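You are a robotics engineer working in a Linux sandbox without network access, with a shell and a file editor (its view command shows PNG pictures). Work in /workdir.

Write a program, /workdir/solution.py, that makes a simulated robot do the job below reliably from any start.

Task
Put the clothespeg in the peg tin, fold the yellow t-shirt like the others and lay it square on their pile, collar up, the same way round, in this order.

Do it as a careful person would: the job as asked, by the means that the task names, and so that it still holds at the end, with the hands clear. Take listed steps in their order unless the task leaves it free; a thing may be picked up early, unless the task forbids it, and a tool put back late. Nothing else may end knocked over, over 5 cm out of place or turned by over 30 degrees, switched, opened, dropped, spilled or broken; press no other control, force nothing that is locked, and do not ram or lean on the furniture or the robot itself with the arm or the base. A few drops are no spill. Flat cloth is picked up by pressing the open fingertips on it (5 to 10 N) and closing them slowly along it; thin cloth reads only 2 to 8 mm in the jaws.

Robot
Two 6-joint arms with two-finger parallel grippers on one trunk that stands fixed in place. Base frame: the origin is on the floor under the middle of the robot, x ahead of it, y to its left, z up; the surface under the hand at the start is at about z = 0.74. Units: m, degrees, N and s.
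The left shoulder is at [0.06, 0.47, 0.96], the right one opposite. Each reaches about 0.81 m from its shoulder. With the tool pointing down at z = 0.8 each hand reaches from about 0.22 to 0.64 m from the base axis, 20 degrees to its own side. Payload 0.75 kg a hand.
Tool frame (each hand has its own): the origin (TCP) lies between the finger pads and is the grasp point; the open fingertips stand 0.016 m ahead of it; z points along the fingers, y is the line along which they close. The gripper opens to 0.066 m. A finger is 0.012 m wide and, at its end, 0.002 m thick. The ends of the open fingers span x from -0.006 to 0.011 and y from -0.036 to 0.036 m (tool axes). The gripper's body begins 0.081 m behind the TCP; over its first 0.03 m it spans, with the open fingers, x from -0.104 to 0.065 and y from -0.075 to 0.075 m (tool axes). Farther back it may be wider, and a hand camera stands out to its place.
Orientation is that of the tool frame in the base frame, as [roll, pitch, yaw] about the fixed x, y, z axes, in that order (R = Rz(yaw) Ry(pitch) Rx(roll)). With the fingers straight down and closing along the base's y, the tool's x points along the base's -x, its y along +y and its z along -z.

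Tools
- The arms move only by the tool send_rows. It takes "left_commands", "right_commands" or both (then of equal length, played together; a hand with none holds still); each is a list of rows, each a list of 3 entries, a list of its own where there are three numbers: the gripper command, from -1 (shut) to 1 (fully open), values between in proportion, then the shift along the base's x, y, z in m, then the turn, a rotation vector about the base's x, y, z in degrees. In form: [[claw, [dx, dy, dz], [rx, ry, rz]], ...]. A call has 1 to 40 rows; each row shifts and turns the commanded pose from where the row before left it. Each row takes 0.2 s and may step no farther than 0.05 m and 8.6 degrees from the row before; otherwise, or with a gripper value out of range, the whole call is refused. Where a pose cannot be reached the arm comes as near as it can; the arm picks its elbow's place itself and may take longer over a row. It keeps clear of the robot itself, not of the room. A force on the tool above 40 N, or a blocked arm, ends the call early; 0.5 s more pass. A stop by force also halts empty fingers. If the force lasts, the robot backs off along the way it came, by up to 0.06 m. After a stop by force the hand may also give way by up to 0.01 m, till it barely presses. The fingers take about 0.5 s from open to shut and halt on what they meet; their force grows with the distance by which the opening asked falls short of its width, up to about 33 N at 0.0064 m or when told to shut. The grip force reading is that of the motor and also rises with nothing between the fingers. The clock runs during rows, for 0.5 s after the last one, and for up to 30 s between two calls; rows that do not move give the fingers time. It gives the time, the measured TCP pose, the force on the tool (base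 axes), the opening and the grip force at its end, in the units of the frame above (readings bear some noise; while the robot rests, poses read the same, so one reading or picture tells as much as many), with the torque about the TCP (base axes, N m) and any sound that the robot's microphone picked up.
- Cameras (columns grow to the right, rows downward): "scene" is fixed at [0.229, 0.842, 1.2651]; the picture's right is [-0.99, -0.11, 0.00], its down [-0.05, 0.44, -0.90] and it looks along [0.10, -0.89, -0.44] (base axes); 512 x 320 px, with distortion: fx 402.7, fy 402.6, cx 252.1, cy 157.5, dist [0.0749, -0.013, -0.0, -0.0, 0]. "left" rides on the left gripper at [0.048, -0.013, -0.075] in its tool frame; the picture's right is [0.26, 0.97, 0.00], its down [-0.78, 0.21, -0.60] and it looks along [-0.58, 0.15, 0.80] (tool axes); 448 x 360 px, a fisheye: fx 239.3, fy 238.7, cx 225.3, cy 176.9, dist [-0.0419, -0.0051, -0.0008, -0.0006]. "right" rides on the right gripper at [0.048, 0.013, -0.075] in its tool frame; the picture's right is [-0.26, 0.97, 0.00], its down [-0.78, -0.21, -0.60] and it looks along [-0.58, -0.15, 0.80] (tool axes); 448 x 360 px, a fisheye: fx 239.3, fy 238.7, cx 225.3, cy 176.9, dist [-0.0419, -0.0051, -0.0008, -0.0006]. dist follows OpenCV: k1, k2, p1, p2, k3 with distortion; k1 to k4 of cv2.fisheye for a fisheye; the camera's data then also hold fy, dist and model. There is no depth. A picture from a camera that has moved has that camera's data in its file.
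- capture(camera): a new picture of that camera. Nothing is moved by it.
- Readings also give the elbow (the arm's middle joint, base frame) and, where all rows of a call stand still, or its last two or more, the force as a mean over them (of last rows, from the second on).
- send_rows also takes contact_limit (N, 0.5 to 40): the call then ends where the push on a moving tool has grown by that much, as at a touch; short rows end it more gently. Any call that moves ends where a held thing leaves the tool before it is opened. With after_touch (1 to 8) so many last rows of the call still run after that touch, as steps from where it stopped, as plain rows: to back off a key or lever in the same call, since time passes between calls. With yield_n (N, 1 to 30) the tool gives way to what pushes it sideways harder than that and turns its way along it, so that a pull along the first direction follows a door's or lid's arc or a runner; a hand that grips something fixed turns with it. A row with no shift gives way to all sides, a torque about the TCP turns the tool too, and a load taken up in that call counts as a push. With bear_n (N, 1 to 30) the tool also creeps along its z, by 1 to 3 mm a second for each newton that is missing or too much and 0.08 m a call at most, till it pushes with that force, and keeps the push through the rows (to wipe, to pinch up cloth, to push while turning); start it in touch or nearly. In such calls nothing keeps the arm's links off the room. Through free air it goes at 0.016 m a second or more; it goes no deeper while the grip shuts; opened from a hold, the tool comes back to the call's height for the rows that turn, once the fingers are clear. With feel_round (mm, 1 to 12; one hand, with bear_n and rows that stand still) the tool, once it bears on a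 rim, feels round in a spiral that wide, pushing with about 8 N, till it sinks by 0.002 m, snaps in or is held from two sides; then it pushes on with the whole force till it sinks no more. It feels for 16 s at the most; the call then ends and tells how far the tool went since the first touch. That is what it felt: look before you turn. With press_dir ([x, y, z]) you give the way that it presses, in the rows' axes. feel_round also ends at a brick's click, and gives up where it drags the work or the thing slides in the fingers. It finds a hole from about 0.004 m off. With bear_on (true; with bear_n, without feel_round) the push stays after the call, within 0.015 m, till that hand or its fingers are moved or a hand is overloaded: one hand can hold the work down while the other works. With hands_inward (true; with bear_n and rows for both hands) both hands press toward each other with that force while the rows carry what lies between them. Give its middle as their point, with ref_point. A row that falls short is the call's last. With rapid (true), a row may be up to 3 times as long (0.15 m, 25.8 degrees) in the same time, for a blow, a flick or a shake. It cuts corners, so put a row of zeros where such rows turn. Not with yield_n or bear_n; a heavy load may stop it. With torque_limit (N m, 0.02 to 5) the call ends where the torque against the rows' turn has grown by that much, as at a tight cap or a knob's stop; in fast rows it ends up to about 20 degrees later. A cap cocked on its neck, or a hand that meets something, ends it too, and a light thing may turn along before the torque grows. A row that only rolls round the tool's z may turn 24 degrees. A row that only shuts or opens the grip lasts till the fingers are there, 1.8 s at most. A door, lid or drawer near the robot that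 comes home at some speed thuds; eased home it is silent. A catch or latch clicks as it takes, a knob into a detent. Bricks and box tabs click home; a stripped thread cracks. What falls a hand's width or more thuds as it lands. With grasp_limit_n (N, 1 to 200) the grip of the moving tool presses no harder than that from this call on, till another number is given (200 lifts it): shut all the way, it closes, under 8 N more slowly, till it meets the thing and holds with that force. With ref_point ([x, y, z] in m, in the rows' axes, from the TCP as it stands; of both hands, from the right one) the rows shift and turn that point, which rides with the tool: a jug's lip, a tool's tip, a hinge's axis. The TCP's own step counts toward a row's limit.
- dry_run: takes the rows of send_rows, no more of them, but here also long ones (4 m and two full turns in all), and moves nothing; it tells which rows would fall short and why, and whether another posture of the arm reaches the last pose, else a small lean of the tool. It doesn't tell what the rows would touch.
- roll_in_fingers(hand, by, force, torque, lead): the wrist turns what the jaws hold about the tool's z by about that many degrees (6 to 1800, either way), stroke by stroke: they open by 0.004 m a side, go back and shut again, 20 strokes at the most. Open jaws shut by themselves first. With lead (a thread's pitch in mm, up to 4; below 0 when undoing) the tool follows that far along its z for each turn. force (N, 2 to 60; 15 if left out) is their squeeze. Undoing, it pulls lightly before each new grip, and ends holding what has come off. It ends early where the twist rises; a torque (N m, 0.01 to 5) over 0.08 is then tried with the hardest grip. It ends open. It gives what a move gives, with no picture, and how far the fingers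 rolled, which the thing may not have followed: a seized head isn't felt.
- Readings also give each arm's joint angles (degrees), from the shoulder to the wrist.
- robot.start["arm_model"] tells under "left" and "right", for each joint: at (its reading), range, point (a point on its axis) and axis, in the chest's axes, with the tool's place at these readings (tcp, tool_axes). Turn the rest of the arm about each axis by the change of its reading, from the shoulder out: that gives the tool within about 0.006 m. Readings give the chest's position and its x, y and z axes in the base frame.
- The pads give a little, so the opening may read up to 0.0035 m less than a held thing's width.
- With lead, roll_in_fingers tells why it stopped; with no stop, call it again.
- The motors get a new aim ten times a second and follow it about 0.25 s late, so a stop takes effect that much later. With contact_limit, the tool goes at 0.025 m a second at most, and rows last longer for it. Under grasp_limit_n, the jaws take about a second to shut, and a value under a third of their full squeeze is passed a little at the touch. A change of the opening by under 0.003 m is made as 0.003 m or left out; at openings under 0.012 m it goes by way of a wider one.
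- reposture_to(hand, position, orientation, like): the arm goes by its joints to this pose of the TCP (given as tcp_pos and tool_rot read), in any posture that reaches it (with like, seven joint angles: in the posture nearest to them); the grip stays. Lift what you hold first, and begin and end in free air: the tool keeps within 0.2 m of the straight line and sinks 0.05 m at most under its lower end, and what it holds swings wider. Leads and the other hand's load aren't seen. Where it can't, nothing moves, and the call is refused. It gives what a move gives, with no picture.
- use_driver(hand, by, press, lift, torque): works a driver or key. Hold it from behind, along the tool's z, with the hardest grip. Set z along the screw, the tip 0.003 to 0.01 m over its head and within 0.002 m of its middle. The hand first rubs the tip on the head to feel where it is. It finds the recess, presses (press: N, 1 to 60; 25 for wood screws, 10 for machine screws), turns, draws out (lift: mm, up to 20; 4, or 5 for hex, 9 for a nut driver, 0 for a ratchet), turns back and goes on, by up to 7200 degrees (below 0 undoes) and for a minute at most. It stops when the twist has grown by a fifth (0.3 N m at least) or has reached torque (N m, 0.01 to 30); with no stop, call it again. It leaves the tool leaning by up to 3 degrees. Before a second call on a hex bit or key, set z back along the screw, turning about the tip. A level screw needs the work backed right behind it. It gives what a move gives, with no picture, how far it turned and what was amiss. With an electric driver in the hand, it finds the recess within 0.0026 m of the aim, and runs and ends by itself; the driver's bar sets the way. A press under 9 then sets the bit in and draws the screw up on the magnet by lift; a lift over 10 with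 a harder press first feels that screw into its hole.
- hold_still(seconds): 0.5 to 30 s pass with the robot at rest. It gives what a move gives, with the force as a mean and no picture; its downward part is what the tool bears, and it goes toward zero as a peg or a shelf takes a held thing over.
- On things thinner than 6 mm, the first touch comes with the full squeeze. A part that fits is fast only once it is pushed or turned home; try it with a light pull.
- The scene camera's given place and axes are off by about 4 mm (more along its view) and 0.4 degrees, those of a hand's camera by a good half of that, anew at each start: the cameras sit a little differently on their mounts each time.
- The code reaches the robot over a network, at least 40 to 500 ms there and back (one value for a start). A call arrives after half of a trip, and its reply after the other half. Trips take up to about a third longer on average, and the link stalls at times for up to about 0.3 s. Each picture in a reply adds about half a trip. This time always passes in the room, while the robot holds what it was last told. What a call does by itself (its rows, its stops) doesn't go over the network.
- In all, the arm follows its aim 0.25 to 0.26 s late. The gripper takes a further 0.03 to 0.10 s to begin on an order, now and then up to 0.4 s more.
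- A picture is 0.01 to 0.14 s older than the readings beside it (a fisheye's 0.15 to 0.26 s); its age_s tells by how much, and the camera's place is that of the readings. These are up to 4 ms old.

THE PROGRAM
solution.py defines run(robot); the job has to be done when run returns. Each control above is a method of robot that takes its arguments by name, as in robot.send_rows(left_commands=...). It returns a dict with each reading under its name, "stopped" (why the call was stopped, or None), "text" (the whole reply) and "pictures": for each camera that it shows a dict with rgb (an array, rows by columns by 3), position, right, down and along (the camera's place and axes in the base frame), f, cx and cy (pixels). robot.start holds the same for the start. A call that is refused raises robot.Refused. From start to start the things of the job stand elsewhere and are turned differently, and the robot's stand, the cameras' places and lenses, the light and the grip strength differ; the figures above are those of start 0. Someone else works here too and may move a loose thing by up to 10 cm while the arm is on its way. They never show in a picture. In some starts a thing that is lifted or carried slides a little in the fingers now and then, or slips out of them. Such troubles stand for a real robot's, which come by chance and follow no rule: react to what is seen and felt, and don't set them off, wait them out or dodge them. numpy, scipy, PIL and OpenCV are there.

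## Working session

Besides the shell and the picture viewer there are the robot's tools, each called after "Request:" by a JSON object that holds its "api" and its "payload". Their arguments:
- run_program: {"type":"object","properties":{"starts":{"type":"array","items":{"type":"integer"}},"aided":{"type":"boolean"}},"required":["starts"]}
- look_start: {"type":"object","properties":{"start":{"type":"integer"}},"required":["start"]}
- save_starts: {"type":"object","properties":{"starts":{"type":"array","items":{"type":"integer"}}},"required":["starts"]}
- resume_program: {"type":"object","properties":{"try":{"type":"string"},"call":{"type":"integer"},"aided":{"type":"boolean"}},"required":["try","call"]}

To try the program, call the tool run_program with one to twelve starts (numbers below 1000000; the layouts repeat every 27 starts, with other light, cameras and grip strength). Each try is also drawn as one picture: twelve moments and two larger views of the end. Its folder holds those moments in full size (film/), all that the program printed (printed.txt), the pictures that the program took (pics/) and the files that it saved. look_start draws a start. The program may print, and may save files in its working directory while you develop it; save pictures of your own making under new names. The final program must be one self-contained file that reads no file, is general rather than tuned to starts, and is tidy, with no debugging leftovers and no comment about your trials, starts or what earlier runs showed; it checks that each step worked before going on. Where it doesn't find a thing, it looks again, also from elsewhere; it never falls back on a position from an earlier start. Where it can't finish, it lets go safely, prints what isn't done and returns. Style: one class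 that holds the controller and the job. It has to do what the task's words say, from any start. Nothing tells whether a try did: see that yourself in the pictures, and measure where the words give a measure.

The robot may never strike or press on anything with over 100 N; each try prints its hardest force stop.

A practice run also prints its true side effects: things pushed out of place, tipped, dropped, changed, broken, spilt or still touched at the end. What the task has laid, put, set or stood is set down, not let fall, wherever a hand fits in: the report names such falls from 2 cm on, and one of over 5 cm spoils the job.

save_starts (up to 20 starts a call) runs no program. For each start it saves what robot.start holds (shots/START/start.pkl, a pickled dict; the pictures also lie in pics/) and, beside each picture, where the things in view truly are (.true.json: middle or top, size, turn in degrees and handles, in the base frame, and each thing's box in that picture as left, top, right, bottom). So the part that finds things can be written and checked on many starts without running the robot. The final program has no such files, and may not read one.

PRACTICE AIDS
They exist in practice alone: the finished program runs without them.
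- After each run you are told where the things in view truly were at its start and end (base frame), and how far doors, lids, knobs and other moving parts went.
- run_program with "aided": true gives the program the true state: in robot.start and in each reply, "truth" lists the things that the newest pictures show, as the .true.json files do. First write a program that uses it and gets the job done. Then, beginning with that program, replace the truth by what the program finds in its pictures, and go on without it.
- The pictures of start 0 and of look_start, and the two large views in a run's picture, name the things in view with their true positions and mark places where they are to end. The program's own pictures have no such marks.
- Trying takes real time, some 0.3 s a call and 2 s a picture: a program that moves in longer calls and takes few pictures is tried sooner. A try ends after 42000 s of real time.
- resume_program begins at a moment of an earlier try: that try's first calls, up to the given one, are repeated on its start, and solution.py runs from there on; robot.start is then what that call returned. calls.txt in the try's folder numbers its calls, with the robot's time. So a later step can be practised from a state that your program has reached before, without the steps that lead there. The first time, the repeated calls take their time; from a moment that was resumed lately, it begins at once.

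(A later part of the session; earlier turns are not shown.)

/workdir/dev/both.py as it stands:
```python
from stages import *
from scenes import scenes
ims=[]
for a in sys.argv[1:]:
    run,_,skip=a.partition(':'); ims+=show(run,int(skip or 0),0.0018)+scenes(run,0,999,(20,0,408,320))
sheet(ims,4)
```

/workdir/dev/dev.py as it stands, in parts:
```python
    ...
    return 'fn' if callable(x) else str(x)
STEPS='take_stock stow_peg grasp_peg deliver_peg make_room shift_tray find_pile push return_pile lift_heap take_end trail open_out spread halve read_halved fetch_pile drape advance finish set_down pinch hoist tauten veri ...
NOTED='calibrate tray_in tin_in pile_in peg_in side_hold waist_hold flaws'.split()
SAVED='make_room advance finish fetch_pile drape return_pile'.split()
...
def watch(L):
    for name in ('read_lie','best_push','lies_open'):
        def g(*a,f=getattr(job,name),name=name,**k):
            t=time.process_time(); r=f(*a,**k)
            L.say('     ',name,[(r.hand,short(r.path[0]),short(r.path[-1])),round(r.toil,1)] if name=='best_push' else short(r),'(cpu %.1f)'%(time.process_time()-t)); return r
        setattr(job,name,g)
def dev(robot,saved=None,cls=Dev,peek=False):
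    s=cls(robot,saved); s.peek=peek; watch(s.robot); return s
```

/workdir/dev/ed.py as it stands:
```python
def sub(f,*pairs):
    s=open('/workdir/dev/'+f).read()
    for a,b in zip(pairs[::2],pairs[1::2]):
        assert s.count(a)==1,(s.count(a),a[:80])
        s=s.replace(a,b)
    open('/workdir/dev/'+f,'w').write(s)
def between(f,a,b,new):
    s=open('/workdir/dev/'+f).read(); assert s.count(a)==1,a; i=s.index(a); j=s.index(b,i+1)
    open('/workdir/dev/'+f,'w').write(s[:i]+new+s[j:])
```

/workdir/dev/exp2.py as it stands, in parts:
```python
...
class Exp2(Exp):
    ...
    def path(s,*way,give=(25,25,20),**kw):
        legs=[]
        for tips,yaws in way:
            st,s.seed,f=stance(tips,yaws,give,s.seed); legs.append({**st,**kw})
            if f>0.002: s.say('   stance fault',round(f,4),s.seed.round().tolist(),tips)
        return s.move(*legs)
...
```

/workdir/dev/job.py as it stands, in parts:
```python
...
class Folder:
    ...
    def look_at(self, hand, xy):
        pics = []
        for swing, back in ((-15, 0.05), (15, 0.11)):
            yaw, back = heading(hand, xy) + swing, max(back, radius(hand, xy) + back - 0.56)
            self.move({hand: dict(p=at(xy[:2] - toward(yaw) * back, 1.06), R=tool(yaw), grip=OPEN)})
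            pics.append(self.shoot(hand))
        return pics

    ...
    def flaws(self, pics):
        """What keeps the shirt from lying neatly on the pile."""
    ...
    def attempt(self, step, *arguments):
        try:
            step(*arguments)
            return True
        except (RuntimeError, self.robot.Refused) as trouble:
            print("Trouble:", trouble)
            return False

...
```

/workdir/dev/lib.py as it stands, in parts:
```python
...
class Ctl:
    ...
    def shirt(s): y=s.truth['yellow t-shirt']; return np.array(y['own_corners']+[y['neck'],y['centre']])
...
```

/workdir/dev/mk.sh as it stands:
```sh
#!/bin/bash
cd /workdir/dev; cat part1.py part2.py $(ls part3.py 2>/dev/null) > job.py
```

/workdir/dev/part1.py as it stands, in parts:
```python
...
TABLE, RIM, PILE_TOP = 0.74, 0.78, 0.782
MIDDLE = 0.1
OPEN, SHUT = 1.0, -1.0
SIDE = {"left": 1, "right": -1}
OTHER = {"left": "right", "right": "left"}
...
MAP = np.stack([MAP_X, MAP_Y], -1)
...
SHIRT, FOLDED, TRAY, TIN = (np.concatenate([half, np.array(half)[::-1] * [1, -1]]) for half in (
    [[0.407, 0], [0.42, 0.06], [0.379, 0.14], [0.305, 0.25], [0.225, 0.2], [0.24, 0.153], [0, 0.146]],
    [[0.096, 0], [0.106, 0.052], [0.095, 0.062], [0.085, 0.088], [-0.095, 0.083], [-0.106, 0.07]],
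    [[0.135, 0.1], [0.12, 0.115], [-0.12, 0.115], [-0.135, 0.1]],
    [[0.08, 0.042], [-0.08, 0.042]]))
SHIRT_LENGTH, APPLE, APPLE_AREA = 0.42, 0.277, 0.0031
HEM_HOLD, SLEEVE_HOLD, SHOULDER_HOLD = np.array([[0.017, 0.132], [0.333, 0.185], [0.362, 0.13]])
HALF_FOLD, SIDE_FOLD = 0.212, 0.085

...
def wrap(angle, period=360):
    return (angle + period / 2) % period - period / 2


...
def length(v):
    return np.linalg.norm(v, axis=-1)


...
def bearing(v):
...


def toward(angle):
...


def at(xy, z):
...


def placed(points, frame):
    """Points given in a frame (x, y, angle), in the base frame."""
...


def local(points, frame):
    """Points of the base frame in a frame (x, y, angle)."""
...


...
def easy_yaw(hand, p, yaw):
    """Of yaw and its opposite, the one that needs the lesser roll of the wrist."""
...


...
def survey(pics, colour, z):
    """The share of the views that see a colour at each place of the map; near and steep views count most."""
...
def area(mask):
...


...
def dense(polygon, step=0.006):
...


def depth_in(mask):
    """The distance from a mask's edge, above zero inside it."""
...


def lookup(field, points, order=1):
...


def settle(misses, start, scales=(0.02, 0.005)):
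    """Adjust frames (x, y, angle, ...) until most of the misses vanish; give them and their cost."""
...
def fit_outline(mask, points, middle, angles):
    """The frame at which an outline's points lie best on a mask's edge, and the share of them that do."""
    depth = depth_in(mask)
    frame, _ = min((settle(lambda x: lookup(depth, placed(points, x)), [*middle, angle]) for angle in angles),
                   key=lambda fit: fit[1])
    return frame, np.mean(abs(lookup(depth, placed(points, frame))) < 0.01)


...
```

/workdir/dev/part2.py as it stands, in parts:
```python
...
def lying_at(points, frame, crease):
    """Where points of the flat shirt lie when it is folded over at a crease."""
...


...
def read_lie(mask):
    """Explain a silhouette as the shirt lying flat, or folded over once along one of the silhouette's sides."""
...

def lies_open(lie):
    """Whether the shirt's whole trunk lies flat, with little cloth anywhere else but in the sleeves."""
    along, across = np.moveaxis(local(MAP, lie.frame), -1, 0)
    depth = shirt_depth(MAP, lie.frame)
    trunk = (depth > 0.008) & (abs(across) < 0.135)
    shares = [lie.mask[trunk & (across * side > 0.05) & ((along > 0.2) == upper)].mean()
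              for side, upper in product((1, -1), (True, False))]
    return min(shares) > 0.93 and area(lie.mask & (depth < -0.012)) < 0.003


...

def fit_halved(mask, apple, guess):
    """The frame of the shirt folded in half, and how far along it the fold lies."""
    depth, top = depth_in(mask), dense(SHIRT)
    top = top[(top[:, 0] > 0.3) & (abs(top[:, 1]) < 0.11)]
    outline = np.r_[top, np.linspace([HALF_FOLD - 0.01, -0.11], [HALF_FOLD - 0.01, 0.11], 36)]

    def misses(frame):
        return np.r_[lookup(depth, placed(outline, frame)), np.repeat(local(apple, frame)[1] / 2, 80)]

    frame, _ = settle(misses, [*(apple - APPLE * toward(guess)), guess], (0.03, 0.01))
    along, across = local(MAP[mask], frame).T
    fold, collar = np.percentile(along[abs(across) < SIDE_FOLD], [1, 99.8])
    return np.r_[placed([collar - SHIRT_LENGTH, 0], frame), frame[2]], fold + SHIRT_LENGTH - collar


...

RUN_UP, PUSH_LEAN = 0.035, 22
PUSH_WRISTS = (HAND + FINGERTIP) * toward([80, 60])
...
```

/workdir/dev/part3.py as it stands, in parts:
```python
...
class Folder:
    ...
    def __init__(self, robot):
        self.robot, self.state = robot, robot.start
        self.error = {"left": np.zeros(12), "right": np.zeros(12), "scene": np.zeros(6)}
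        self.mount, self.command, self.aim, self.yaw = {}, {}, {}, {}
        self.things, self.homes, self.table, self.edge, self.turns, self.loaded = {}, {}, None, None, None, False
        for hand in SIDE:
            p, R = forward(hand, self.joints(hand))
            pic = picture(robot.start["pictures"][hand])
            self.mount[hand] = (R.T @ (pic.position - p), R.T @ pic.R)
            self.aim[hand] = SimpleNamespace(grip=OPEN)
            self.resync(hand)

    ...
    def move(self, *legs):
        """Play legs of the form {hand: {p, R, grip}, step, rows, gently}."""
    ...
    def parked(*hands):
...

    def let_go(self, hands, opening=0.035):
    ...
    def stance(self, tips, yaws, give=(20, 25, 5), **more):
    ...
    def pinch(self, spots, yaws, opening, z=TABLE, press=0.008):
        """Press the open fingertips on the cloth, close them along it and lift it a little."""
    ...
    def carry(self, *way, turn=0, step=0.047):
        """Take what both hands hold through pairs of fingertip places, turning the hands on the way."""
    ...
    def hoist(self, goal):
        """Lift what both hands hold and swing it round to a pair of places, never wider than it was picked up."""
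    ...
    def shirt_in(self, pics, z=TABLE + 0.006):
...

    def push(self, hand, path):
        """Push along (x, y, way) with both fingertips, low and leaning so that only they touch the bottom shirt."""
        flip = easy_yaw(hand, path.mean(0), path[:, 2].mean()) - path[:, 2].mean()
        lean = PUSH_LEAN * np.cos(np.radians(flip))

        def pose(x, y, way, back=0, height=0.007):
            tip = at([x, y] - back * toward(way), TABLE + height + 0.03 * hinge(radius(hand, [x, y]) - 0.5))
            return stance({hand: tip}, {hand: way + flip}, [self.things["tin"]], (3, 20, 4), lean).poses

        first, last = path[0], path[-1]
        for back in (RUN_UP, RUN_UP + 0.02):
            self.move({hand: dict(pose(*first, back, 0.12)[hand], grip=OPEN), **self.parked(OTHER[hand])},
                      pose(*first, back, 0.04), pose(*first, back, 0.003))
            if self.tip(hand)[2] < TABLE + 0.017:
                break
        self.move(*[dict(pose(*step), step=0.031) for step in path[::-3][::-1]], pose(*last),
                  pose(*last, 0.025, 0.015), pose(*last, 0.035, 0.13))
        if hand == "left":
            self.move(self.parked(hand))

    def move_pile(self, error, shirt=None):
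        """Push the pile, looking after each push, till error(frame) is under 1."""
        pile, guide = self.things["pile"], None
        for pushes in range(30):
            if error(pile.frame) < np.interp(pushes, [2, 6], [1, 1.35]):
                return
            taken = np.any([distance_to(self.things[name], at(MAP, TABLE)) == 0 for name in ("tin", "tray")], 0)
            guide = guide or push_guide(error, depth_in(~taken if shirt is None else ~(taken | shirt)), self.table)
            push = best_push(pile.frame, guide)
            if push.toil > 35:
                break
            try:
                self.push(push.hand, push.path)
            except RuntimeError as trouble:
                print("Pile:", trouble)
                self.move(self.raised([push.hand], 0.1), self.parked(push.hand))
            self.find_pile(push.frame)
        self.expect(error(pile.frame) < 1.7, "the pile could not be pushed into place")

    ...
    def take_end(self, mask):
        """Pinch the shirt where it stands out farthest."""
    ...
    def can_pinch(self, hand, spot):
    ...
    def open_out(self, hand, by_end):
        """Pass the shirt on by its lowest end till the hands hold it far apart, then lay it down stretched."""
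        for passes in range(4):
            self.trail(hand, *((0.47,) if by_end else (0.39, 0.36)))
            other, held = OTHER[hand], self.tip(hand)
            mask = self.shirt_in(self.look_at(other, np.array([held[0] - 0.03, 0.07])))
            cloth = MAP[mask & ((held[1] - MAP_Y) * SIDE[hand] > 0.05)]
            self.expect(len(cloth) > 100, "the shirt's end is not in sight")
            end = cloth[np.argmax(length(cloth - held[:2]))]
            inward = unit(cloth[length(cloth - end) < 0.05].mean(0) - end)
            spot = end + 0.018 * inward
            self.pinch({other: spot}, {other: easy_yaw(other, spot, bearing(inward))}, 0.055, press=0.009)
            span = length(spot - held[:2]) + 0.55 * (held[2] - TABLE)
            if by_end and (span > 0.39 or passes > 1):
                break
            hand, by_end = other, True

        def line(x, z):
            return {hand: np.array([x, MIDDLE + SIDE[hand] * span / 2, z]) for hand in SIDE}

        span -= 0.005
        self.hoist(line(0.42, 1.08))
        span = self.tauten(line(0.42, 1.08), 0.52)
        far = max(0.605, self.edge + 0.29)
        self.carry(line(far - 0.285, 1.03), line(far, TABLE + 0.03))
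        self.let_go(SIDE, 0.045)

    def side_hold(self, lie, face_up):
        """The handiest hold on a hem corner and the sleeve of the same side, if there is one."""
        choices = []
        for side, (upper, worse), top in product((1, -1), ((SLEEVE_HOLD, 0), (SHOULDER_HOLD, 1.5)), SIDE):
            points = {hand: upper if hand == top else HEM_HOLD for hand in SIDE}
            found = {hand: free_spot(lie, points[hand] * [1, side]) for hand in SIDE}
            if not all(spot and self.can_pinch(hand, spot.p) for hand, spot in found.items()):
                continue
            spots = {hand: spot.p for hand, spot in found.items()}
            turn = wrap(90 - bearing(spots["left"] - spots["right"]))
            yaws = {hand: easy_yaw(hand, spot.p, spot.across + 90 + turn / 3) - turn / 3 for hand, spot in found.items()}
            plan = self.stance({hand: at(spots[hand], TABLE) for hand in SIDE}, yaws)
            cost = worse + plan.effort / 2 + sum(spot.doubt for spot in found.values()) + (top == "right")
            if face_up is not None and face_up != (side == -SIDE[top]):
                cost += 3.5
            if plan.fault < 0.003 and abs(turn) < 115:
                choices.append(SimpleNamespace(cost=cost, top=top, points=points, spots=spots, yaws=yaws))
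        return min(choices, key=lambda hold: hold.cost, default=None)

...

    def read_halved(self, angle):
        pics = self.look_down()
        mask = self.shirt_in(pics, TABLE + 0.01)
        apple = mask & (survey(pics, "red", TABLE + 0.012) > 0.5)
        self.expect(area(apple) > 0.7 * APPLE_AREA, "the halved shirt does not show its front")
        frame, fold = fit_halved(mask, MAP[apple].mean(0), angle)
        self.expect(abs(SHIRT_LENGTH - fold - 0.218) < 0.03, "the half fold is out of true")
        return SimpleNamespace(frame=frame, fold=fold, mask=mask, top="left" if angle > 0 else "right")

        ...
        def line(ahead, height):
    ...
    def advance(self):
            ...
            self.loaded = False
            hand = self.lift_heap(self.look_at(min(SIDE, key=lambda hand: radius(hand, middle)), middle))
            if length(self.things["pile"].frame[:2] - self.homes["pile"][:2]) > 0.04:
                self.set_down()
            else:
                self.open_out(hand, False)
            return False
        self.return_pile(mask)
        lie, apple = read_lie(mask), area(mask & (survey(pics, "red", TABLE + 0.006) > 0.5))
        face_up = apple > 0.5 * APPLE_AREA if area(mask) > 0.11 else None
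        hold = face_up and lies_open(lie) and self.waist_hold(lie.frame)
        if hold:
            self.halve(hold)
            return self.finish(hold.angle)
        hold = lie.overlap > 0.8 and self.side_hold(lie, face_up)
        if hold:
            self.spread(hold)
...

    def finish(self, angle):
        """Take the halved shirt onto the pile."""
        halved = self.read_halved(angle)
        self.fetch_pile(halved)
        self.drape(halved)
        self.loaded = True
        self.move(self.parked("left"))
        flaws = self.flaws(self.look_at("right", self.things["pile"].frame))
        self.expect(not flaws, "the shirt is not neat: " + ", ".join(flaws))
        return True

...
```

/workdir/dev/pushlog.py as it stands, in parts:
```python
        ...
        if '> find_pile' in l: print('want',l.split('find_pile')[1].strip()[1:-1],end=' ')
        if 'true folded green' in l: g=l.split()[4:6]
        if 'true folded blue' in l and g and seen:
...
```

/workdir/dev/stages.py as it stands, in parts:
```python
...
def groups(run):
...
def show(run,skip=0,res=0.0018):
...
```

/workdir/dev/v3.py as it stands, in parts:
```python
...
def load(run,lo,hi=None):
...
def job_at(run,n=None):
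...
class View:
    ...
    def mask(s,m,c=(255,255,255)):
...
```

View /workdir/dev/out/m.png

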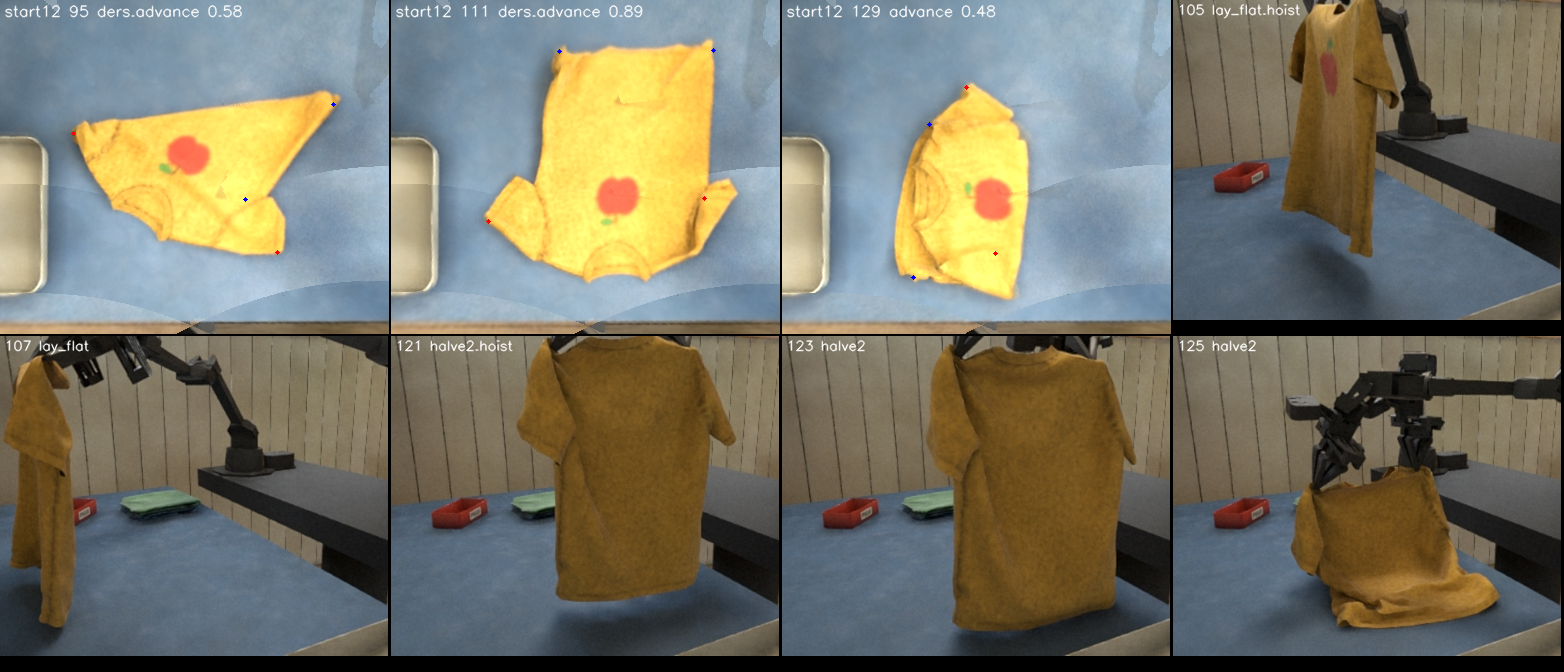

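```bash
cd /workdir/dev; python3 - <<'E'
from ed import *
sub('part1.py','''HEM_HOLD, SLEEVE_HOLD, SHOULDER_HOLD = np.array([[0.017, 0.132], [0.333, 0.185], [0.362, 0.13]])
HALF_FOLD, SIDE_FOLD = 0.212, 0.085''','''SHOULDER, HALF_FOLD, SIDE_FOLD = np.array([0.386, 0.127]), 0.2, 0.085''')
between('part2.py','def lies_open(lie):','def fit_halved','''def collar_outline():
    top = dense(SHIRT)
    return top[(top[:, 0] > 0.3) & (abs(top[:, 1]) < 0.115)]


def find_shoulders(lie):
    """The frame that suits the collar's outline and a spot just inside the rim of each shoulder, if they show."""
    neck, ahead = lying_at([[SHOULDER[0], 0], [SHIRT_LENGTH, 0]], lie.frame, lie.crease)
    top = collar_outline() - [SHOULDER[0], 0]
    frame, _ = settle(lambda x: lookup(lie.depth, placed(top, x)), [*neck, bearing(ahead - neck)], (0.01, 0.004))
    lines = [placed(np.linspace([0.012, across], [-0.045, across], 30), frame) for across in SHOULDER[1] * np.r_[1, -1]]
    spots = [line[lookup(lie.depth, line) > 0.008][:1] for line in lines]
    if np.mean(abs(lookup(lie.depth, placed(top, frame))) < 0.007) < 0.6 or not all(map(len, spots)):
        return None
    return SimpleNamespace(frame=np.r_[placed([-SHOULDER[0], 0], frame), frame[2]], spots=np.concatenate(spots))


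def lies_open(mask, frame):
    """Whether the shirt's trunk lies flat, with little cloth anywhere else but in the sleeves."""
    along, across = np.moveaxis(local(MAP, frame), -1, 0)
    trunk = (abs(along - 0.24) < 0.13) & (abs(across) < 0.125)
    stray = (along > SHIRT_LENGTH + 0.012) | (along < 0.15) & (abs(across) > 0.185)
    return min(mask[trunk & (across * side > 0.05)].mean() for side in (1, -1)) > 0.93 and area(mask & stray) < 0.002


''')
sub('part2.py','''    depth, top = depth_in(mask), dense(SHIRT)
    top = top[(top[:, 0] > 0.3) & (abs(top[:, 1]) < 0.11)]
    outline = np.r_[top, np''','''    depth = depth_in(mask)
    outline = np.r_[collar_outline(), np''')
between('part3.py','    def side_hold(self','    def read_halved','''    def shoulder_hold(self, shoulders, line):
        """The handiest way to take both shoulders and then turn the hands' line to a bearing, if there is one."""
        choices = []
        for order in (1, -1):
            spots = dict(zip(SIDE, shoulders.spots[::order]))
            present = bearing(spots["left"] - spots["right"])
            turn = wrap(line - present)
            if abs(wrap(present - 90)) > 115 or not all(self.can_pinch(hand, spots[hand]) for hand in SIDE):
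                continue
            yaws = {hand: easy_yaw(hand, spots[hand], present + 0.6 * turn) - 0.6 * turn for hand in SIDE}
            plan = self.stance({hand: at(spots[hand], TABLE) for hand in SIDE}, yaws)
            if plan.fault < 0.003:
                choices.append(SimpleNamespace(cost=plan.effort + abs(turn) / 60, spots=spots, yaws=yaws, order=order,
                                               span=length(spots["left"] - spots["right"]) + 0.005))
        return min(choices, key=lambda hold: hold.cost, default=None)

    def lay_flat(self, hold):
        """Let the shirt hang by its shoulders and lay it down with the collar toward the robot."""
        def pair(x, y, height):
            return {hand: np.array([x, y + SIDE[hand] * hold.span / 2, TABLE + height]) for hand in SIDE}

        near = max(0.345, self.edge + 0.06)
        self.pinch(hold.spots, hold.yaws, 0.036)
        self.hoist(pair(0.52, 0.06, 0.44))
        self.carry(pair(0.705, 0.01, 0.41))
        self.carry(pair(0.66, 0.02, 0.335), pair(0.33 + near / 2, 0.04, 0.16), pair(near, 0.05, 0.022))
        self.let_go(SIDE, 0.03)

    # ------------------------------------------------------------ folding

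    def halve(self, hold, angle):
        """Let the shirt hang by its shoulders and lay it down, out and back, with the collar half on the hem half."""
        def pair(along, height):
            middle = [max(0.45, self.edge + 0.15), MIDDLE - 0.012] + (along - 0.088) * toward(angle)
            return {hand: at(middle + [SIDE[hand] * hold.span / 2, 0], TABLE + height) for hand in SIDE}

        self.pinch(hold.spots, hold.yaws, 0.036)
        self.hoist(pair(0.16, 0.43))
        self.carry(pair(0.195, 0.41))
        self.carry(pair(0.188, 0.385), pair(0, 0.208), step=0.035)
        self.carry(pair(0.1, 0.14), pair(0.188, 0.024), step=0.035)
        self.let_go(SIDE, 0.03)

''')
between('part3.py','        lie, apple = read_lie(mask), area','    def finish(self','''        lie = read_lie(mask)
        shoulders = lie.overlap > 0.75 and find_shoulders(lie)
        ready = shoulders and self.layings > 0 and lies_open(mask, shoulders.frame)
        hold = shoulders and (ready or self.layings < 2) and self.shoulder_hold(shoulders, 0 if ready else 90)
        self.layings = self.layings + 1 if hold and not ready else 0
        if hold and ready:
            face_up = area(mask & (survey(pics, "red", TABLE + 0.006) > 0.5)) > 0.5 * APPLE_AREA
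            angle = hold.order * (-90 if face_up else 90)
            self.halve(hold, angle)
            return self.finish(angle)
        if hold:
            self.lay_flat(hold)
        else:
            self.open_out(self.take_end(mask), True)
        return False

''')
sub('part3.py','''        self.things, self.homes, self.table, self.edge, self.turns, self.loaded = {}, {}, None, None, None, False
''','''        self.things, self.homes, self.table, self.edge = {}, {}, None, None
        self.turns, self.layings, self.loaded = None, 0, False
''','''        def line(x, z):
            return {hand: np.array([x, MIDDLE + SIDE[hand] * span / 2, z]) for hand in SIDE}
''','''        def line(x, z, y=MIDDLE):
            return {hand: np.array([x, y + SIDE[hand] * span / 2, z]) for hand in SIDE}
''','''line(far - 0.285, 1.03), line(far, TABLE + 0.03))''','''line(far - 0.285, 1.03, 0.03), line(far, TABLE + 0.03, 0.02))''')
between('part3.py','    def push(self, hand, path):','    def move_pile','''    def push(self, hand, path):
        """Push along (x, y, way) with both fingertips, on the table and leaning so that they touch the bottom shirt."""
        flip = easy_yaw(hand, path.mean(0), path[:, 2].mean()) - path[:, 2].mean()
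        lean = (LOADED_LEAN if self.loaded else PUSH_LEAN) * np.cos(np.radians(flip))

        def pose(x, y, way, height, back=0):
            tip = at([x, y] - back * toward(way), TABLE + height)
            return stance({hand: tip}, {hand: way + flip}, [self.things["tin"]], (3, 20, 4), lean).poses

        level = -0.002
        for back in RUN_UP + np.array([0, 0.025, 0.05]):
            self.move({hand: dict(pose(*path[0], 0.12, back + 0.01)[hand], grip=OPEN), **self.parked(OTHER[hand])},
                      pose(*path[0], 0.04, back + 0.01), pose(*path[0], level, back))
            if self.tip(hand)[2] < TABLE + 0.013:
                break
        steps = path[::-3][::-1]
        for first in range(0, len(steps), 2):
            pressing = self.state[hand + "_contact_force"][2] > 10
            level += 0.004 if pressing else -np.clip(self.tip(hand)[2] - TABLE - 0.004, 0, 0.008)
            self.move(*[dict(pose(*step, level), step=0.031) for step in steps[first:first + 2]])
        self.move(pose(*path[-1], 0.012, 0.03), pose(*path[-1], 0.13, 0.05))
        if hand == "left":
            self.move(self.parked(hand))

''')
sub('part2.py','RUN_UP, PUSH_LEAN = 0.035, 22','RUN_UP, PUSH_LEAN, LOADED_LEAN = 0.035, 22, 30')
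sub('dev.py',"open_out spread halve","open_out lay_flat halve","side_hold waist_hold flaws","shoulder_hold flaws","('read_lie','best_push','lies_open')","('read_lie','best_push','lies_open','find_shoulders')")
E
./mk.sh; python3 - <<'E'
import sys; sys.path.insert(0,'/workdir/dev')
from stages import *
for run,k in (('021_start12',0),('021_start12',1),('019_start0',1),('019_start21',2),('019_start21',1),('019_start0',3)):
    tag,ns=groups(run)[k]; P=load(run,ns); J=job_at('019_start'+run.split('start')[1],87); m=J.shirt_in(P); lie=read_lie(m); S=find_shoulders(lie)
    print(run,k,round(lie.overlap,2),S and (S.frame.round(3),S.spots.round(3).tolist(),lies_open(m,S.frame)),S and J.shoulder_hold(S,0))
E
ls ../runs/021_start12/*.sav; head -30 ../runs/021_start12/calls.txt | tail -3; wc -l ../runs/021_start12/calls.txt
```

```text
021_start12 0 0.95 (array([ 7.48000e-01, -3.00000e-02,  1.45738e+02]), [[0.367, 0.076], [0.509, 0.287]], np.False_) namespace(cost=np.float64(1.3405030199067258), spots={'left': array([0.50872378, 0.28697643]), 'right': array([0.36735249, 0.07594557])}, yaws={'left': np.float64(56.18154690308137), 'right': np.float64(56.18154690308137)}, order=-1, span=np.float64(0.259007604724792))
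021_start12 1 0.91 (array([ 7.19000e-01,  6.10000e-02, -1.77786e+02]), [[0.345, -0.081], [0.338, 0.173]], np.True_) namespace(cost=np.float64(1.5295172637211913), spots={'left': array([0.33755945, 0.17326075]), 'right': array([ 0.34540968, -0.08062551])}, yaws={'left': np.float64(91.77103582327149), 'right': np.float64(91.77103582327148)}, order=-1, span=np.float64(0.25900760472479195))
019_start0 1 0.94 (array([ 7.5100e-01, -5.0000e-03,  1.4144e+02]), [[0.378, 0.13], [0.536, 0.329]], np.False_) namespace(cost=np.float64(1.9384029381624608), spots={'left': array([0.53621713, 0.32858044]), 'right': array([0.37789134, 0.12996285])}, yaws={'left': np.float64(51.440291203308036), 'right': np.float64(51.44029120330803)}, order=-1, span=np.float64(0.259))
019_start21 2 0.95 (array([ 7.60000e-01, -4.70000e-02,  1.28489e+02]), [[0.422, 0.173], [0.635, 0.314]], np.False_) None
019_start21 1 0.69 None None
019_start0 3 0.93 (array([ 0.538, -0.134, 91.897]), [[0.399, 0.236], [0.653, 0.24]], np.True_) None
../runs/021_start12/093_take_shoulders.sav
../runs/021_start12/109_take_shoulders.sav
28 61.4 s send_rows
29 61.9 s capture
30 64.0 s send_rows
134 ../runs/021_start12/calls.txt
```

```bash
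cd /workdir; cat > solution.py <<'E'
import sys; sys.path.insert(0,'/workdir/dev')
from dev import *
def run(robot):
    s=dev(robot,'/workdir/runs/021_start12/109_take_shoulders.sav',peek=True); s.layings=1
    s.attempt(s.advance)
    s.attempt(s.return_pile)
    s.robot.tags.append('finish'); s.flaws(s.look_at('right',s.things['pile'].frame))
E
```

```text
(no output)
```

Request:
{"api": "resume_program", "payload": {"try": "021_start12", "call": 109, "aided": true}}

```text
start 12: the program ran to its end; ended at 643 s after 223 calls; force stops 4, the hardest at 41 N; side effects: none; picture: runs/022_start12/film.png
truly, at the start (base frame, m): clothespeg middle [0.294, 0.069, 0.748], turned 95.0 degrees; wash tin top [0.624, -0.492, 0.744], turned -127.0 degrees; yellow t-shirt middle [0.418, 0.294, 0.777], its own corners (two of the hem, then the upper outer ends) [[0.403, 0.274, 0.745], [0.411, 0.325, 0.746], [0.384, 0.378, 0.745], [0.468, 0.247, 0.745]], the middle of its top edge [0.415, 0.32, 0.813], 18% lying open; washing tray middle [0.414, 0.302, 0.76], turned -91.0 degrees; folded green t-shirt middle [0.372, -0.459, 0.771], turned -87.0 degrees; folded blue t-shirt middle [0.385, -0.465, 0.75], turned -89.0 degrees
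truly, at the end (base frame, m): clothespeg middle [0.643, -0.5, 0.752], turned 55.0 degrees; wash tin top [0.646, -0.503, 0.744], turned -124.0 degrees; yellow t-shirt middle [0.354, -0.433, 0.796], its own corners (two of the hem, then the upper outer ends) [[0.421, -0.392, 0.795], [0.391, -0.432, 0.783], [0.342, -0.448, 0.782], [0.42, -0.426, 0.787]], the middle of its top edge [0.456, -0.444, 0.785], 28% lying open; washing tray middle [0.412, 0.478, 0.76], turned -90.0 degrees; folded green t-shirt middle [0.356, -0.447, 0.771], turned -87.0 degrees; folded blue t-shirt middle [0.361, -0.445, 0.75], turned -88.0 degrees
Pile: a move ended early (stopped in row 4 (right hand): the force on the tool passed its limit at 40 N (the readings are from after the stop); the commanded pose is now the measured one)
Pile: a move ended early (stopped in row 4 (right hand): the force on the tool passed its limit at 40 N (the readings are from after the stop); the commanded pose is now the measured one)
Pile: a move ended early (stopped in row 4 (right hand): the force on the tool passed its limit at 41 N (the readings are from after the stop); the commanded pose is now the measured one)
Pile: a move ended early (stopped in row 4 (right hand): the force on the tool passed its limit at 40 N (the readings are from after the stop); the commanded pose is now the measured one)
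```

```bash
cd /workdir/dev; python3 both.py 022_start12; grep -v "true [cwp]\|find_pile\|pile_in\|> push" ../runs/022_start12/log.txt | sed 's/real [0-9]*\/\([0-9]*\)/t\1/; s/| l \[0.34,0.42,1.04\][^|]*//; s/np.float64//; s/(cpu.*//; s/stopped in row.*one/STOP/; s/      true folded//' | cut -c1-200 | awk '/> halve/{p=1} p' | head -120
```

```text
  > halve [<cost=1.525 spots={left:[0.339, 0.174] right:[0.346, -0.08]} yaws={left:91.520 right:91.520} order=-1 span=0.259> 90]
   > pinch [{left:[0.339, 0.174] right:[0.346, -0.08]} {left:91.520 right:91.520} 0.036]
#117 halve.pinch [216.4 s,17 rows,t38]  | l [0.339,0.174,0.801] e[1,0,7] lean 1 F[1,-1,1] w36.0 | r [0.346,-0.08,0.801] e[3,-3,6] lean 2 F[0,1,2] w36.0
#118 halve.pinch [218.9 s,5 rows,t76]  | l [0.336,0.175,0.747] e[4,-1,11] lean 1 F[0,2,12] w4.9 | r [0.341,-0.08,0.747] e[4,1,10] lean 1 F[1,1,12] w4.8
#119 halve.pinch [220.5 s,1 rows,t124]  | l [0.336,0.175,0.793] e[-3,2,-3] lean 2 F[2,-2,-3] w2.2 | r [0.341,-0.08,0.793] e[-4,-6,-8] lean 3 F[0,1,-3] w2.4
   > hoist [{left:[0.58, 0.16, 1.17] right:[0.32, 0.16, 1.17]}]
#120 halve.hoist [225.7 s,20 rows,t253]  | l [0.569,0.163,1.182] e[5,-5,-21] lean 41 F[1,-1,-1] w2.2 | r [0.315,0.147,1.178] e[2,4,-14] lean 58 F[-2,-6,-4] w2.2
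#122 advance.halve [227.5 s,1 rows,t297]  | l [0.57,0.198,1.163] e[6,-2,-8] lean 35 F[0,1,0] w2.2 | r [0.315,0.182,1.157] e[6,1,-11] lean 63 F[-3,-9,-4] w2.4
#123 advance.halve [230.9 s,9 rows,t367]  | l [0.571,0.005,0.961] e[-2,0,-11] lean 38 F[-7,6,-1] w2.2 | r [0.32,0.0,0.964] e[-2,1,2] lean 0 F[-1,-2,-1] w2.2
#124 advance.halve [233.8 s,9 rows,t415]  | l [0.58,0.188,0.78] e[-5,3,-4] lean 1 F[-8,4,1] w2.2 | r [0.317,0.18,0.777] e[3,-7,-6] lean 34 F[-3,-7,2] w2.2
#125 advance.halve [236.0 s,3 rows,t455]  | l [0.58,0.188,0.86] e[-5,3,-22] lean 1 F[-1,0,-2] w30.3 | r [0.317,0.18,0.857] e[1,-6,-28] lean 32 F[0,0,-2] w30.3
  > finish [90]
   > read_halved [90]
#126 finish.read_halved [238.7 s,9 rows,t462]  | l [0.37,0.24,1.12] e[7,-5,-8] lean 2 F[-1,-1,-3] w66.0 | r [0.37,-0.1,1.12] e[3,6,-11] lean 2 F[1,0,-2] w66.0
#129 finish.read_halved [241.6 s,3 rows,t470]  | l [0.5,0.26,1.08] e[0,-3,-3] lean 9 F[-6,3,-3] w66.0 | r [0.5,-0.12,1.08] e[-1,2,-2] lean 16 F[-6,-6,-4] w66.0
    = read_halved <frame=[0.482, -0.197, 98.202] fold=0.214 mask=arr(220, 400) top=left> 
      true yellow t-shirt [0.442,0.114,0.751] [[0.3,0.152,0.741],[0.56,0.146,0.741],[0.615,0.094,0.762],[0.3,0.092,0.774]] [0.447,0.208,0.742] 0.776 0.43
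 green t-shirt [0.372,-0.459,0.771] -87.0
 blue t-shirt [0.385,-0.465,0.75] -89.0
   > fetch_pile [<frame=[0.482, -0.197, 98.202] fold=0.214 mask=arr(220, 400) top=left>]
      best_push [('right', '[0.375, -0.546, 94.329]', '[0.352, -0.247, 94.329]'), (5.1)] 
#133 fetch_pile.push [257.7 s,16 rows,t514]  | r [0.378,-0.587,0.753] e[-1,-2,10] lean 23 F[1,-1,2] w66.0
#134 fetch_pile.push [259.2 s,3 rows,t519]  | r [0.373,-0.523,0.749] e[5,-5,9] lean 23 F[3,0,10] w66.0
#135 fetch_pile.push [260.5 s,2 rows,t525]  | r [0.369,-0.463,0.753] e[0,-3,6] lean 23 F[2,-3,3] w66.0
#136 fetch_pile.push [261.9 s,2 rows,t531]  | r [0.364,-0.403,0.753] e[-1,-1,6] lean 23 F[4,-1,2] w66.0
#137 fetch_pile.push [263.1 s,2 rows,t540]  | r [0.36,-0.343,0.752] e[-1,-2,7] lean 23 F[1,0,0] w66.0
#138 fetch_pile.push [264.4 s,2 rows,t546]  | r [0.355,-0.283,0.752] e[-4,-4,7] lean 23 F[-2,-2,3] w66.0
#139 fetch_pile.push [265.5 s,1 rows,t553]  | r [0.353,-0.253,0.752] e[-1,-4,8] lean 23 F[-2,-2,3] w66.0
#140 fetch_pile.push [267.2 s,4 rows,t559]  | r [0.357,-0.303,0.885] e[-7,0,-3] lean 23 F[-1,0,-2] w66.0
 green t-shirt [0.35,-0.155,0.771] -82.0
 blue t-shirt [0.362,-0.151,0.75] -84.0
      best_push [('right', '[0.283, -0.073, 278.521]', '[0.379, -0.334, 341.546]'), (3.1)] 
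#145 fetch_pile.push [276.2 s,12 rows,t589]  | r [0.279,-0.037,0.754] e[-6,-1,5] lean 8 F[-2,-2,11] w64.8
#146 fetch_pile.push [278.0 s,4 rows,t596]  | r [0.279,-0.125,0.758] e[-5,5,0] lean 5 F[1,6,0] w66.0
#147 fetch_pile.push [279.8 s,4 rows,t606]  | r [0.289,-0.202,0.758] e[-5,0,0] lean 8 F[1,2,-2] w66.0
#148 fetch_pile.push [281.7 s,4 rows,t617]  | r [0.322,-0.274,0.758] e[-4,1,2] lean 12 F[2,3,-3] w66.0
#149 fetch_pile.push [283.5 s,4 rows,t626]  | r [0.373,-0.331,0.756] e[-2,4,4] lean 25 F[1,2,0] w66.0
#150 fetch_pile.push [285.2 s,4 rows,t631]  | r [0.326,-0.316,0.885] e[-3,-4,-2] lean 21 F[0,-1,-2] w66.0
 green t-shirt [0.49,-0.315,0.771] -17.0
 blue t-shirt [0.493,-0.306,0.75] -20.0
      best_push [('right', '[0.497, -0.435, 74.551]', '[0.557, -0.212, 126.118]'), (1.6)] 
#155 fetch_pile.push [295.9 s,9 rows,t658]  | r [0.486,-0.475,0.753] e[-1,-1,7] lean 23 F[1,-1,1] w66.0
#156 fetch_pile.push [297.7 s,4 rows,t664]  | r [0.52,-0.409,0.751] e[-2,-25,8] lean 23 F[-10,-11,12] w65.6
#157 fetch_pile.push [299.4 s,4 rows,t672]  | r [0.554,-0.337,0.755] e[0,-14,4] lean 23 F[-5,-5,6] w65.8
#158 fetch_pile.push [301.1 s,4 rows,t681]  | r [0.565,-0.257,0.755] e[2,-16,3] lean 23 F[-6,-4,5] w65.6
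#159 fetch_pile.push [302.3 s,2 rows,t686]  | r [0.561,-0.217,0.755] e[8,-23,4] lean 23 F[-6,-6,5] w65.6
#160 fetch_pile.push [304.0 s,4 rows,t693]  | r [0.589,-0.256,0.886] e[-3,-3,-16] lean 15 F[-1,0,-1] w66.0
 green t-shirt [0.483,-0.153,0.771] 14.0
 blue t-shirt [0.478,-0.145,0.75] 13.0
      best_push [('right', '[0.551, -0.252, 105.25]', '[0.554, -0.225, 110.98]'), (2.5)] 
#165 fetch_pile.push [313.7 s,10 rows,t718]  | r [0.562,-0.291,0.753] e[0,-4,6] lean 23 F[-1,-2,7] w65.5
#166 fetch_pile.push [315.1 s,2 rows,t721]  | r [0.556,-0.231,0.753] e[11,-26,5] lean 22 F[-5,-8,8] w65.6
#167 fetch_pile.push [316.9 s,4 rows,t725]  | r [0.574,-0.278,0.885] e[-7,4,-19] lean 23 F[0,1,-3] w66.0
 green t-shirt [0.481,-0.153,0.771] 13.0
 blue t-shirt [0.475,-0.144,0.75] 12.0
      best_push [('right', '[0.547, -0.253, 104.347]', '[0.551, -0.227, 110.076]'), (2.5)] 
#172 fetch_pile.push [326.3 s,10 rows,t748]  | r [0.557,-0.293,0.753] e[0,-6,6] lean 23 F[-7,-4,10] w65.3
#173 fetch_pile.push [327.6 s,2 rows,t753]  | r [0.553,-0.233,0.757] e[3,-11,2] lean 22 F[-6,-7,6] w66.0
#174 fetch_pile.push [329.4 s,4 rows,t758]  | r [0.57,-0.28,0.885] e[-4,2,-18] lean 23 F[0,1,-2] w66.0
 green t-shirt [0.476,-0.143,0.771] 13.0
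 blue t-shirt [0.472,-0.136,0.75] 12.0
      best_push [('right', '[0.543, -0.243, 104.359]', '[0.547, -0.217, 110.088]'), (2.6)] 
#179 fetch_pile.push [338.5 s,10 rows,t783]  | r [0.553,-0.283,0.753] e[1,-6,6] lean 23 F[-2,-2,6] w65.5
#180 fetch_pile.push [339.8 s,2 rows,t787]  | r [0.549,-0.222,0.753] e[7,-21,6] lean 22 F[-6,-10,8] w66.0
#181 fetch_pile.push [341.5 s,4 rows,t795]  | r [0.566,-0.269,0.885] e[-4,1,-18] lean 24 F[0,1,-2] w66.0
 green t-shirt [0.472,-0.141,0.771] 12.0
 blue t-shirt [0.468,-0.134,0.75] 11.0
   > drape [<frame=[0.482, -0.197, 98.202] fold=0.214 mask=arr(220, 400) top=left>]
    > pinch [{left:[0.345, 0.159] right:[0.364, 0.027]} {left:-81.798 right:-81.798} 0.060 0.742 0.010]
#186 drape.pinch [352.9 s,19 rows,t833]  | l [0.344,0.163,0.802] e[3,1,6] lean 16 F[0,-1,0] w60.0 | r [0.364,0.026,0.803] e[5,-1,3] lean 2 F[0,1,1] w60.0
#187 drape.pinch [355.3 s,5 rows,t900]  | l [0.339,0.164,0.746] e[5,-5,16] lean 18 F[-3,3,19] w6.5 | r [0.358,0.025,0.747] e[7,0,10] lean 3 F[2,0,11] w4.3
#188 drape.pinch [356.6 s,2 rows,t938]  | l [0.339,0.164,0.794] e[-3,3,-7] lean 15 F[2,-1,-2] w6.1 | r [0.358,0.025,0.795] e[0,-9,-15] lean 1 F[3,4,-2] w3.7
    > hoist [{left:[0.385, 0.162, 1.132] right:[0.404, 0.024, 1.132]}]
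#189 drape.hoist [359.6 s,9 rows,t1032]  | l [0.385,0.162,1.148] e[2,-6,-2] lean 1 F[-6,5,-5] w6.1 | r [0.4,0.015,1.145] e[2,3,-8] lean 34 F[-3,-4,-4] w3.7
    > hoist [{left:[0.409, -0.093, 1.137] right:[0.441, -0.232, 1.137]}]
#191 drape.hoist [363.4 s,9 rows,t1198]  | l [0.405,-0.081,1.147] e[7,-2,-9] lean 49 F[-5,8,-5] w6.1 | r [0.441,-0.233,1.153] e[3,3,1] lean 1 F[-5,-4,-4] w3.6
#193 finish.drape [366.9 s,8 rows,t1351]  | l [0.54,-0.052,0.976] e[-2,1,-11] lean 44 F[-8,8,-2] w6.1 | r [0.576,-0.203,0.981] e[-3,3,-4] lean 8 F[-7,-4,-1] w3.6
#194 finish.drape [369.7 s,8 rows,t1485]  | l [0.38,-0.095,0.823] e[0,3,-4] lean 17 F[-4,7,1] w6.1 | r [0.414,-0.239,0.824] e[0,-4,-4] lean 2 F[4,3,-2] w3.6
#195 finish.drape [371.8 s,3 rows,t1583]  | l [0.38,-0.095,0.903] e[-3,5,-26] lean 18 F[0,0,-2] w30.1 | r [0.414,-0.239,0.904] e[-1,-5,-7] lean 2 F[1,0,-2] w29.6
#196 advance.finish [375.1 s,12 rows,t1605]  
#197 advance.finish [378.6 s,13 rows,t1615]  | r [0.426,-0.16,1.06] e[4,-3,1] lean 1 F[-5,-4,-3] w65.6
#199 advance.finish [380.9 s,4 rows,t1623]  | r [0.406,-0.229,1.06] e[4,4,-3] lean 2 F[5,3,2] w65.6
   = flaws [] 
      true yellow t-shirt [0.46,-0.144,0.797] [[0.411,-0.085,0.795],[0.452,-0.108,0.783],[0.476,-0.155,0.782],[0.443,-0.08,0.786]] [0.455,-0.043,0.785] 0.83 0.27
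 green t-shirt [0.472,-0.141,0.771] 12.0
 blue t-shirt [0.468,-0.134,0.75] 11.0
   = finish True 
  = advance True 
 > return_pile 
      best_push [('right', '[0.458, -0.26, 102.957]', '[0.401, -0.114, 68.58]'), (9.0)] 
#201 return_pile.push [394.3 s,11 rows,t1675]  | r [0.468,-0.302,0.752] e[2,-4,8] lean 31 F[2,1,2] w65.6
#202 return_pile.push [396.1 s,4 rows,t1684]  | r [0.436,-0.235,0.75] e[26,-32,8] lean 30 F[4,-11,8] w65.8
#203 return_pile.push [397.8 s,4 rows,t1757] STOP
   ! push a move ended early (STOP)
#204 return_pile [401.0 s,11 rows,t1782]  | r [0.34,-0.42,1.04] e[9,-3,-3] lean 2 F[0,0,-2] w65.6 stops so far: 1, the hardest at 40 N
      true yellow t-shirt [0.461,-0.087,0.797] [[0.435,-0.015,0.795],[0.466,-0.05,0.783],[0.473,-0.103,0.782],[0.467,-0.021,0.786]] [0.49,0.01,0.785] 0.829 0.27
 green t-shirt [0.474,-0.088,0.771] -7.0
 blue t-shirt [0.483,-0.084,0.75] -8.0
      best_push [('left', '[0.46, 0.026, 264.355]', '[0.433, -0.101, 281.544]'), (7.9)] 
#209 return_pile.push [410.2 s,13 rows,t1813]  | l [0.465,0.069,0.752] e[2,7,8] lean 30 F[-14,13,17] w63.8 | r [0.34,-0.42,1.04] e[13,-4,3] lean 2 F[4,1,2] w65.6 stops so far: 1, the hardest at 40 N
#210 return_pile.push [412.0 s,4 rows,t1828]  | l [0.45,0.003,0.756] e[34,33,3] lean 30 F[-6,16,15] w65.8 stops so far: 1, the hardest at 40 N
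#211 return_pile.push [413.6 s,4 rows,t1890]  | l [0.435,-0.061,0.76] e[11,12,-1] lean 30 F[-4,6,6] w66.0 stops so far: 1, the hardest at 40 N
#212 return_pile.push [415.0 s,2 rows,t1934]  | l [0.431,-0.093,0.759] e[14,15,-1] lean 30 F[-9,15,13] w65.6 stops so far: 1, the hardest at 40 N
#213 return_pile.push [416.7 s,4 rows,t1953]  | l [0.421,-0.044,0.884] e[-4,-2,-21] lean 29 F[5,-6,-1] w66.0 stops so far: 1, the hardest at 40 N
#214 return_pile.push [419.8 s,11 rows,t1965]  
      true yellow t-shirt [0.475,-0.201,0.797] [[0.437,-0.134,0.795],[0.474,-0.164,0.783],[0.49,-0.214,0.782],[0.469,-0.134,0.786]] [0.487,-0.1,0.785] 0.829 0.27
 green t-shirt [0.489,-0.199,0.771] 3.0
 blue t-shirt [0.488,-0.192,0.75] 2.0
      best_push [('right', '[0.435, -0.09, 274.448]', '[0.421, -0.141, 285.908]'), (7.1)] 
#219 return_pile.push [427.8 s,10 rows,t1990]  | r [0.432,-0.052,0.754] e[11,-11,2] lean 12 F[0,1,6] w65.6 stops so far: 1, the hardest at 40 N
#220 return_pile.push [429.6 s,4 rows,t2012]  | r [0.419,-0.134,0.752] e[2,7,3] lean 29 F[3,10,3] w65.3 stops so far: 1, the hardest at 40 N
#221 return_pile.push [431.3 s,4 rows,t2037]  | r [0.406,-0.086,0.884] e[9,-10,-18] lean 31 F[1,0,-2] w65.6 stops so far: 1, the hardest at 40 N
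      true yellow t-shirt [0.479,-0.25,0.797] [[0.434,-0.187,0.795],[0.474,-0.213,0.783],[0.495,-0.261,0.782],[0.467,-0.184,0.786]] [0.481,-0.148,0.785] 0.829 0.27
 green t-shirt [0.493,-0.247,0.771] 9.0
 blue t-shirt [0.488,-0.241,0.75] 8.0
      best_push [('right', '[0.427, -0.142, 280.75]', '[0.424, -0.155, 283.614]'), (6.7)] 
#226 return_pile.push [440.8 s,11 rows,t2057]  | r [0.419,-0.1,0.752] e[8,-4,5] lean 30 F[1,0,1] w65.6 stops so far: 1, the hardest at 40 N
#227 return_pile.push [442.1 s,2 rows,t2064]  | r [0.423,-0.147,0.752] e[-3,14,3] lean 29 F[2,13,5] w65.3 stops so far: 1, the hardest at 40 N
#228 return_pile.push [443.8 s,4 rows,t2088]  | r [0.411,-0.099,0.884] e[7,-10,-15] lean 31 F[0,0,-2] w65.6 stops so far: 1, the hardest at 40 N
      true yellow t-shirt [0.481,-0.261,0.797] [[0.434,-0.2,0.795],[0.475,-0.225,0.783],[0.498,-0.272,0.782],[0.466,-0.196,0.786]] [0.479,-0.16,0.785] 0.829 0.27
```

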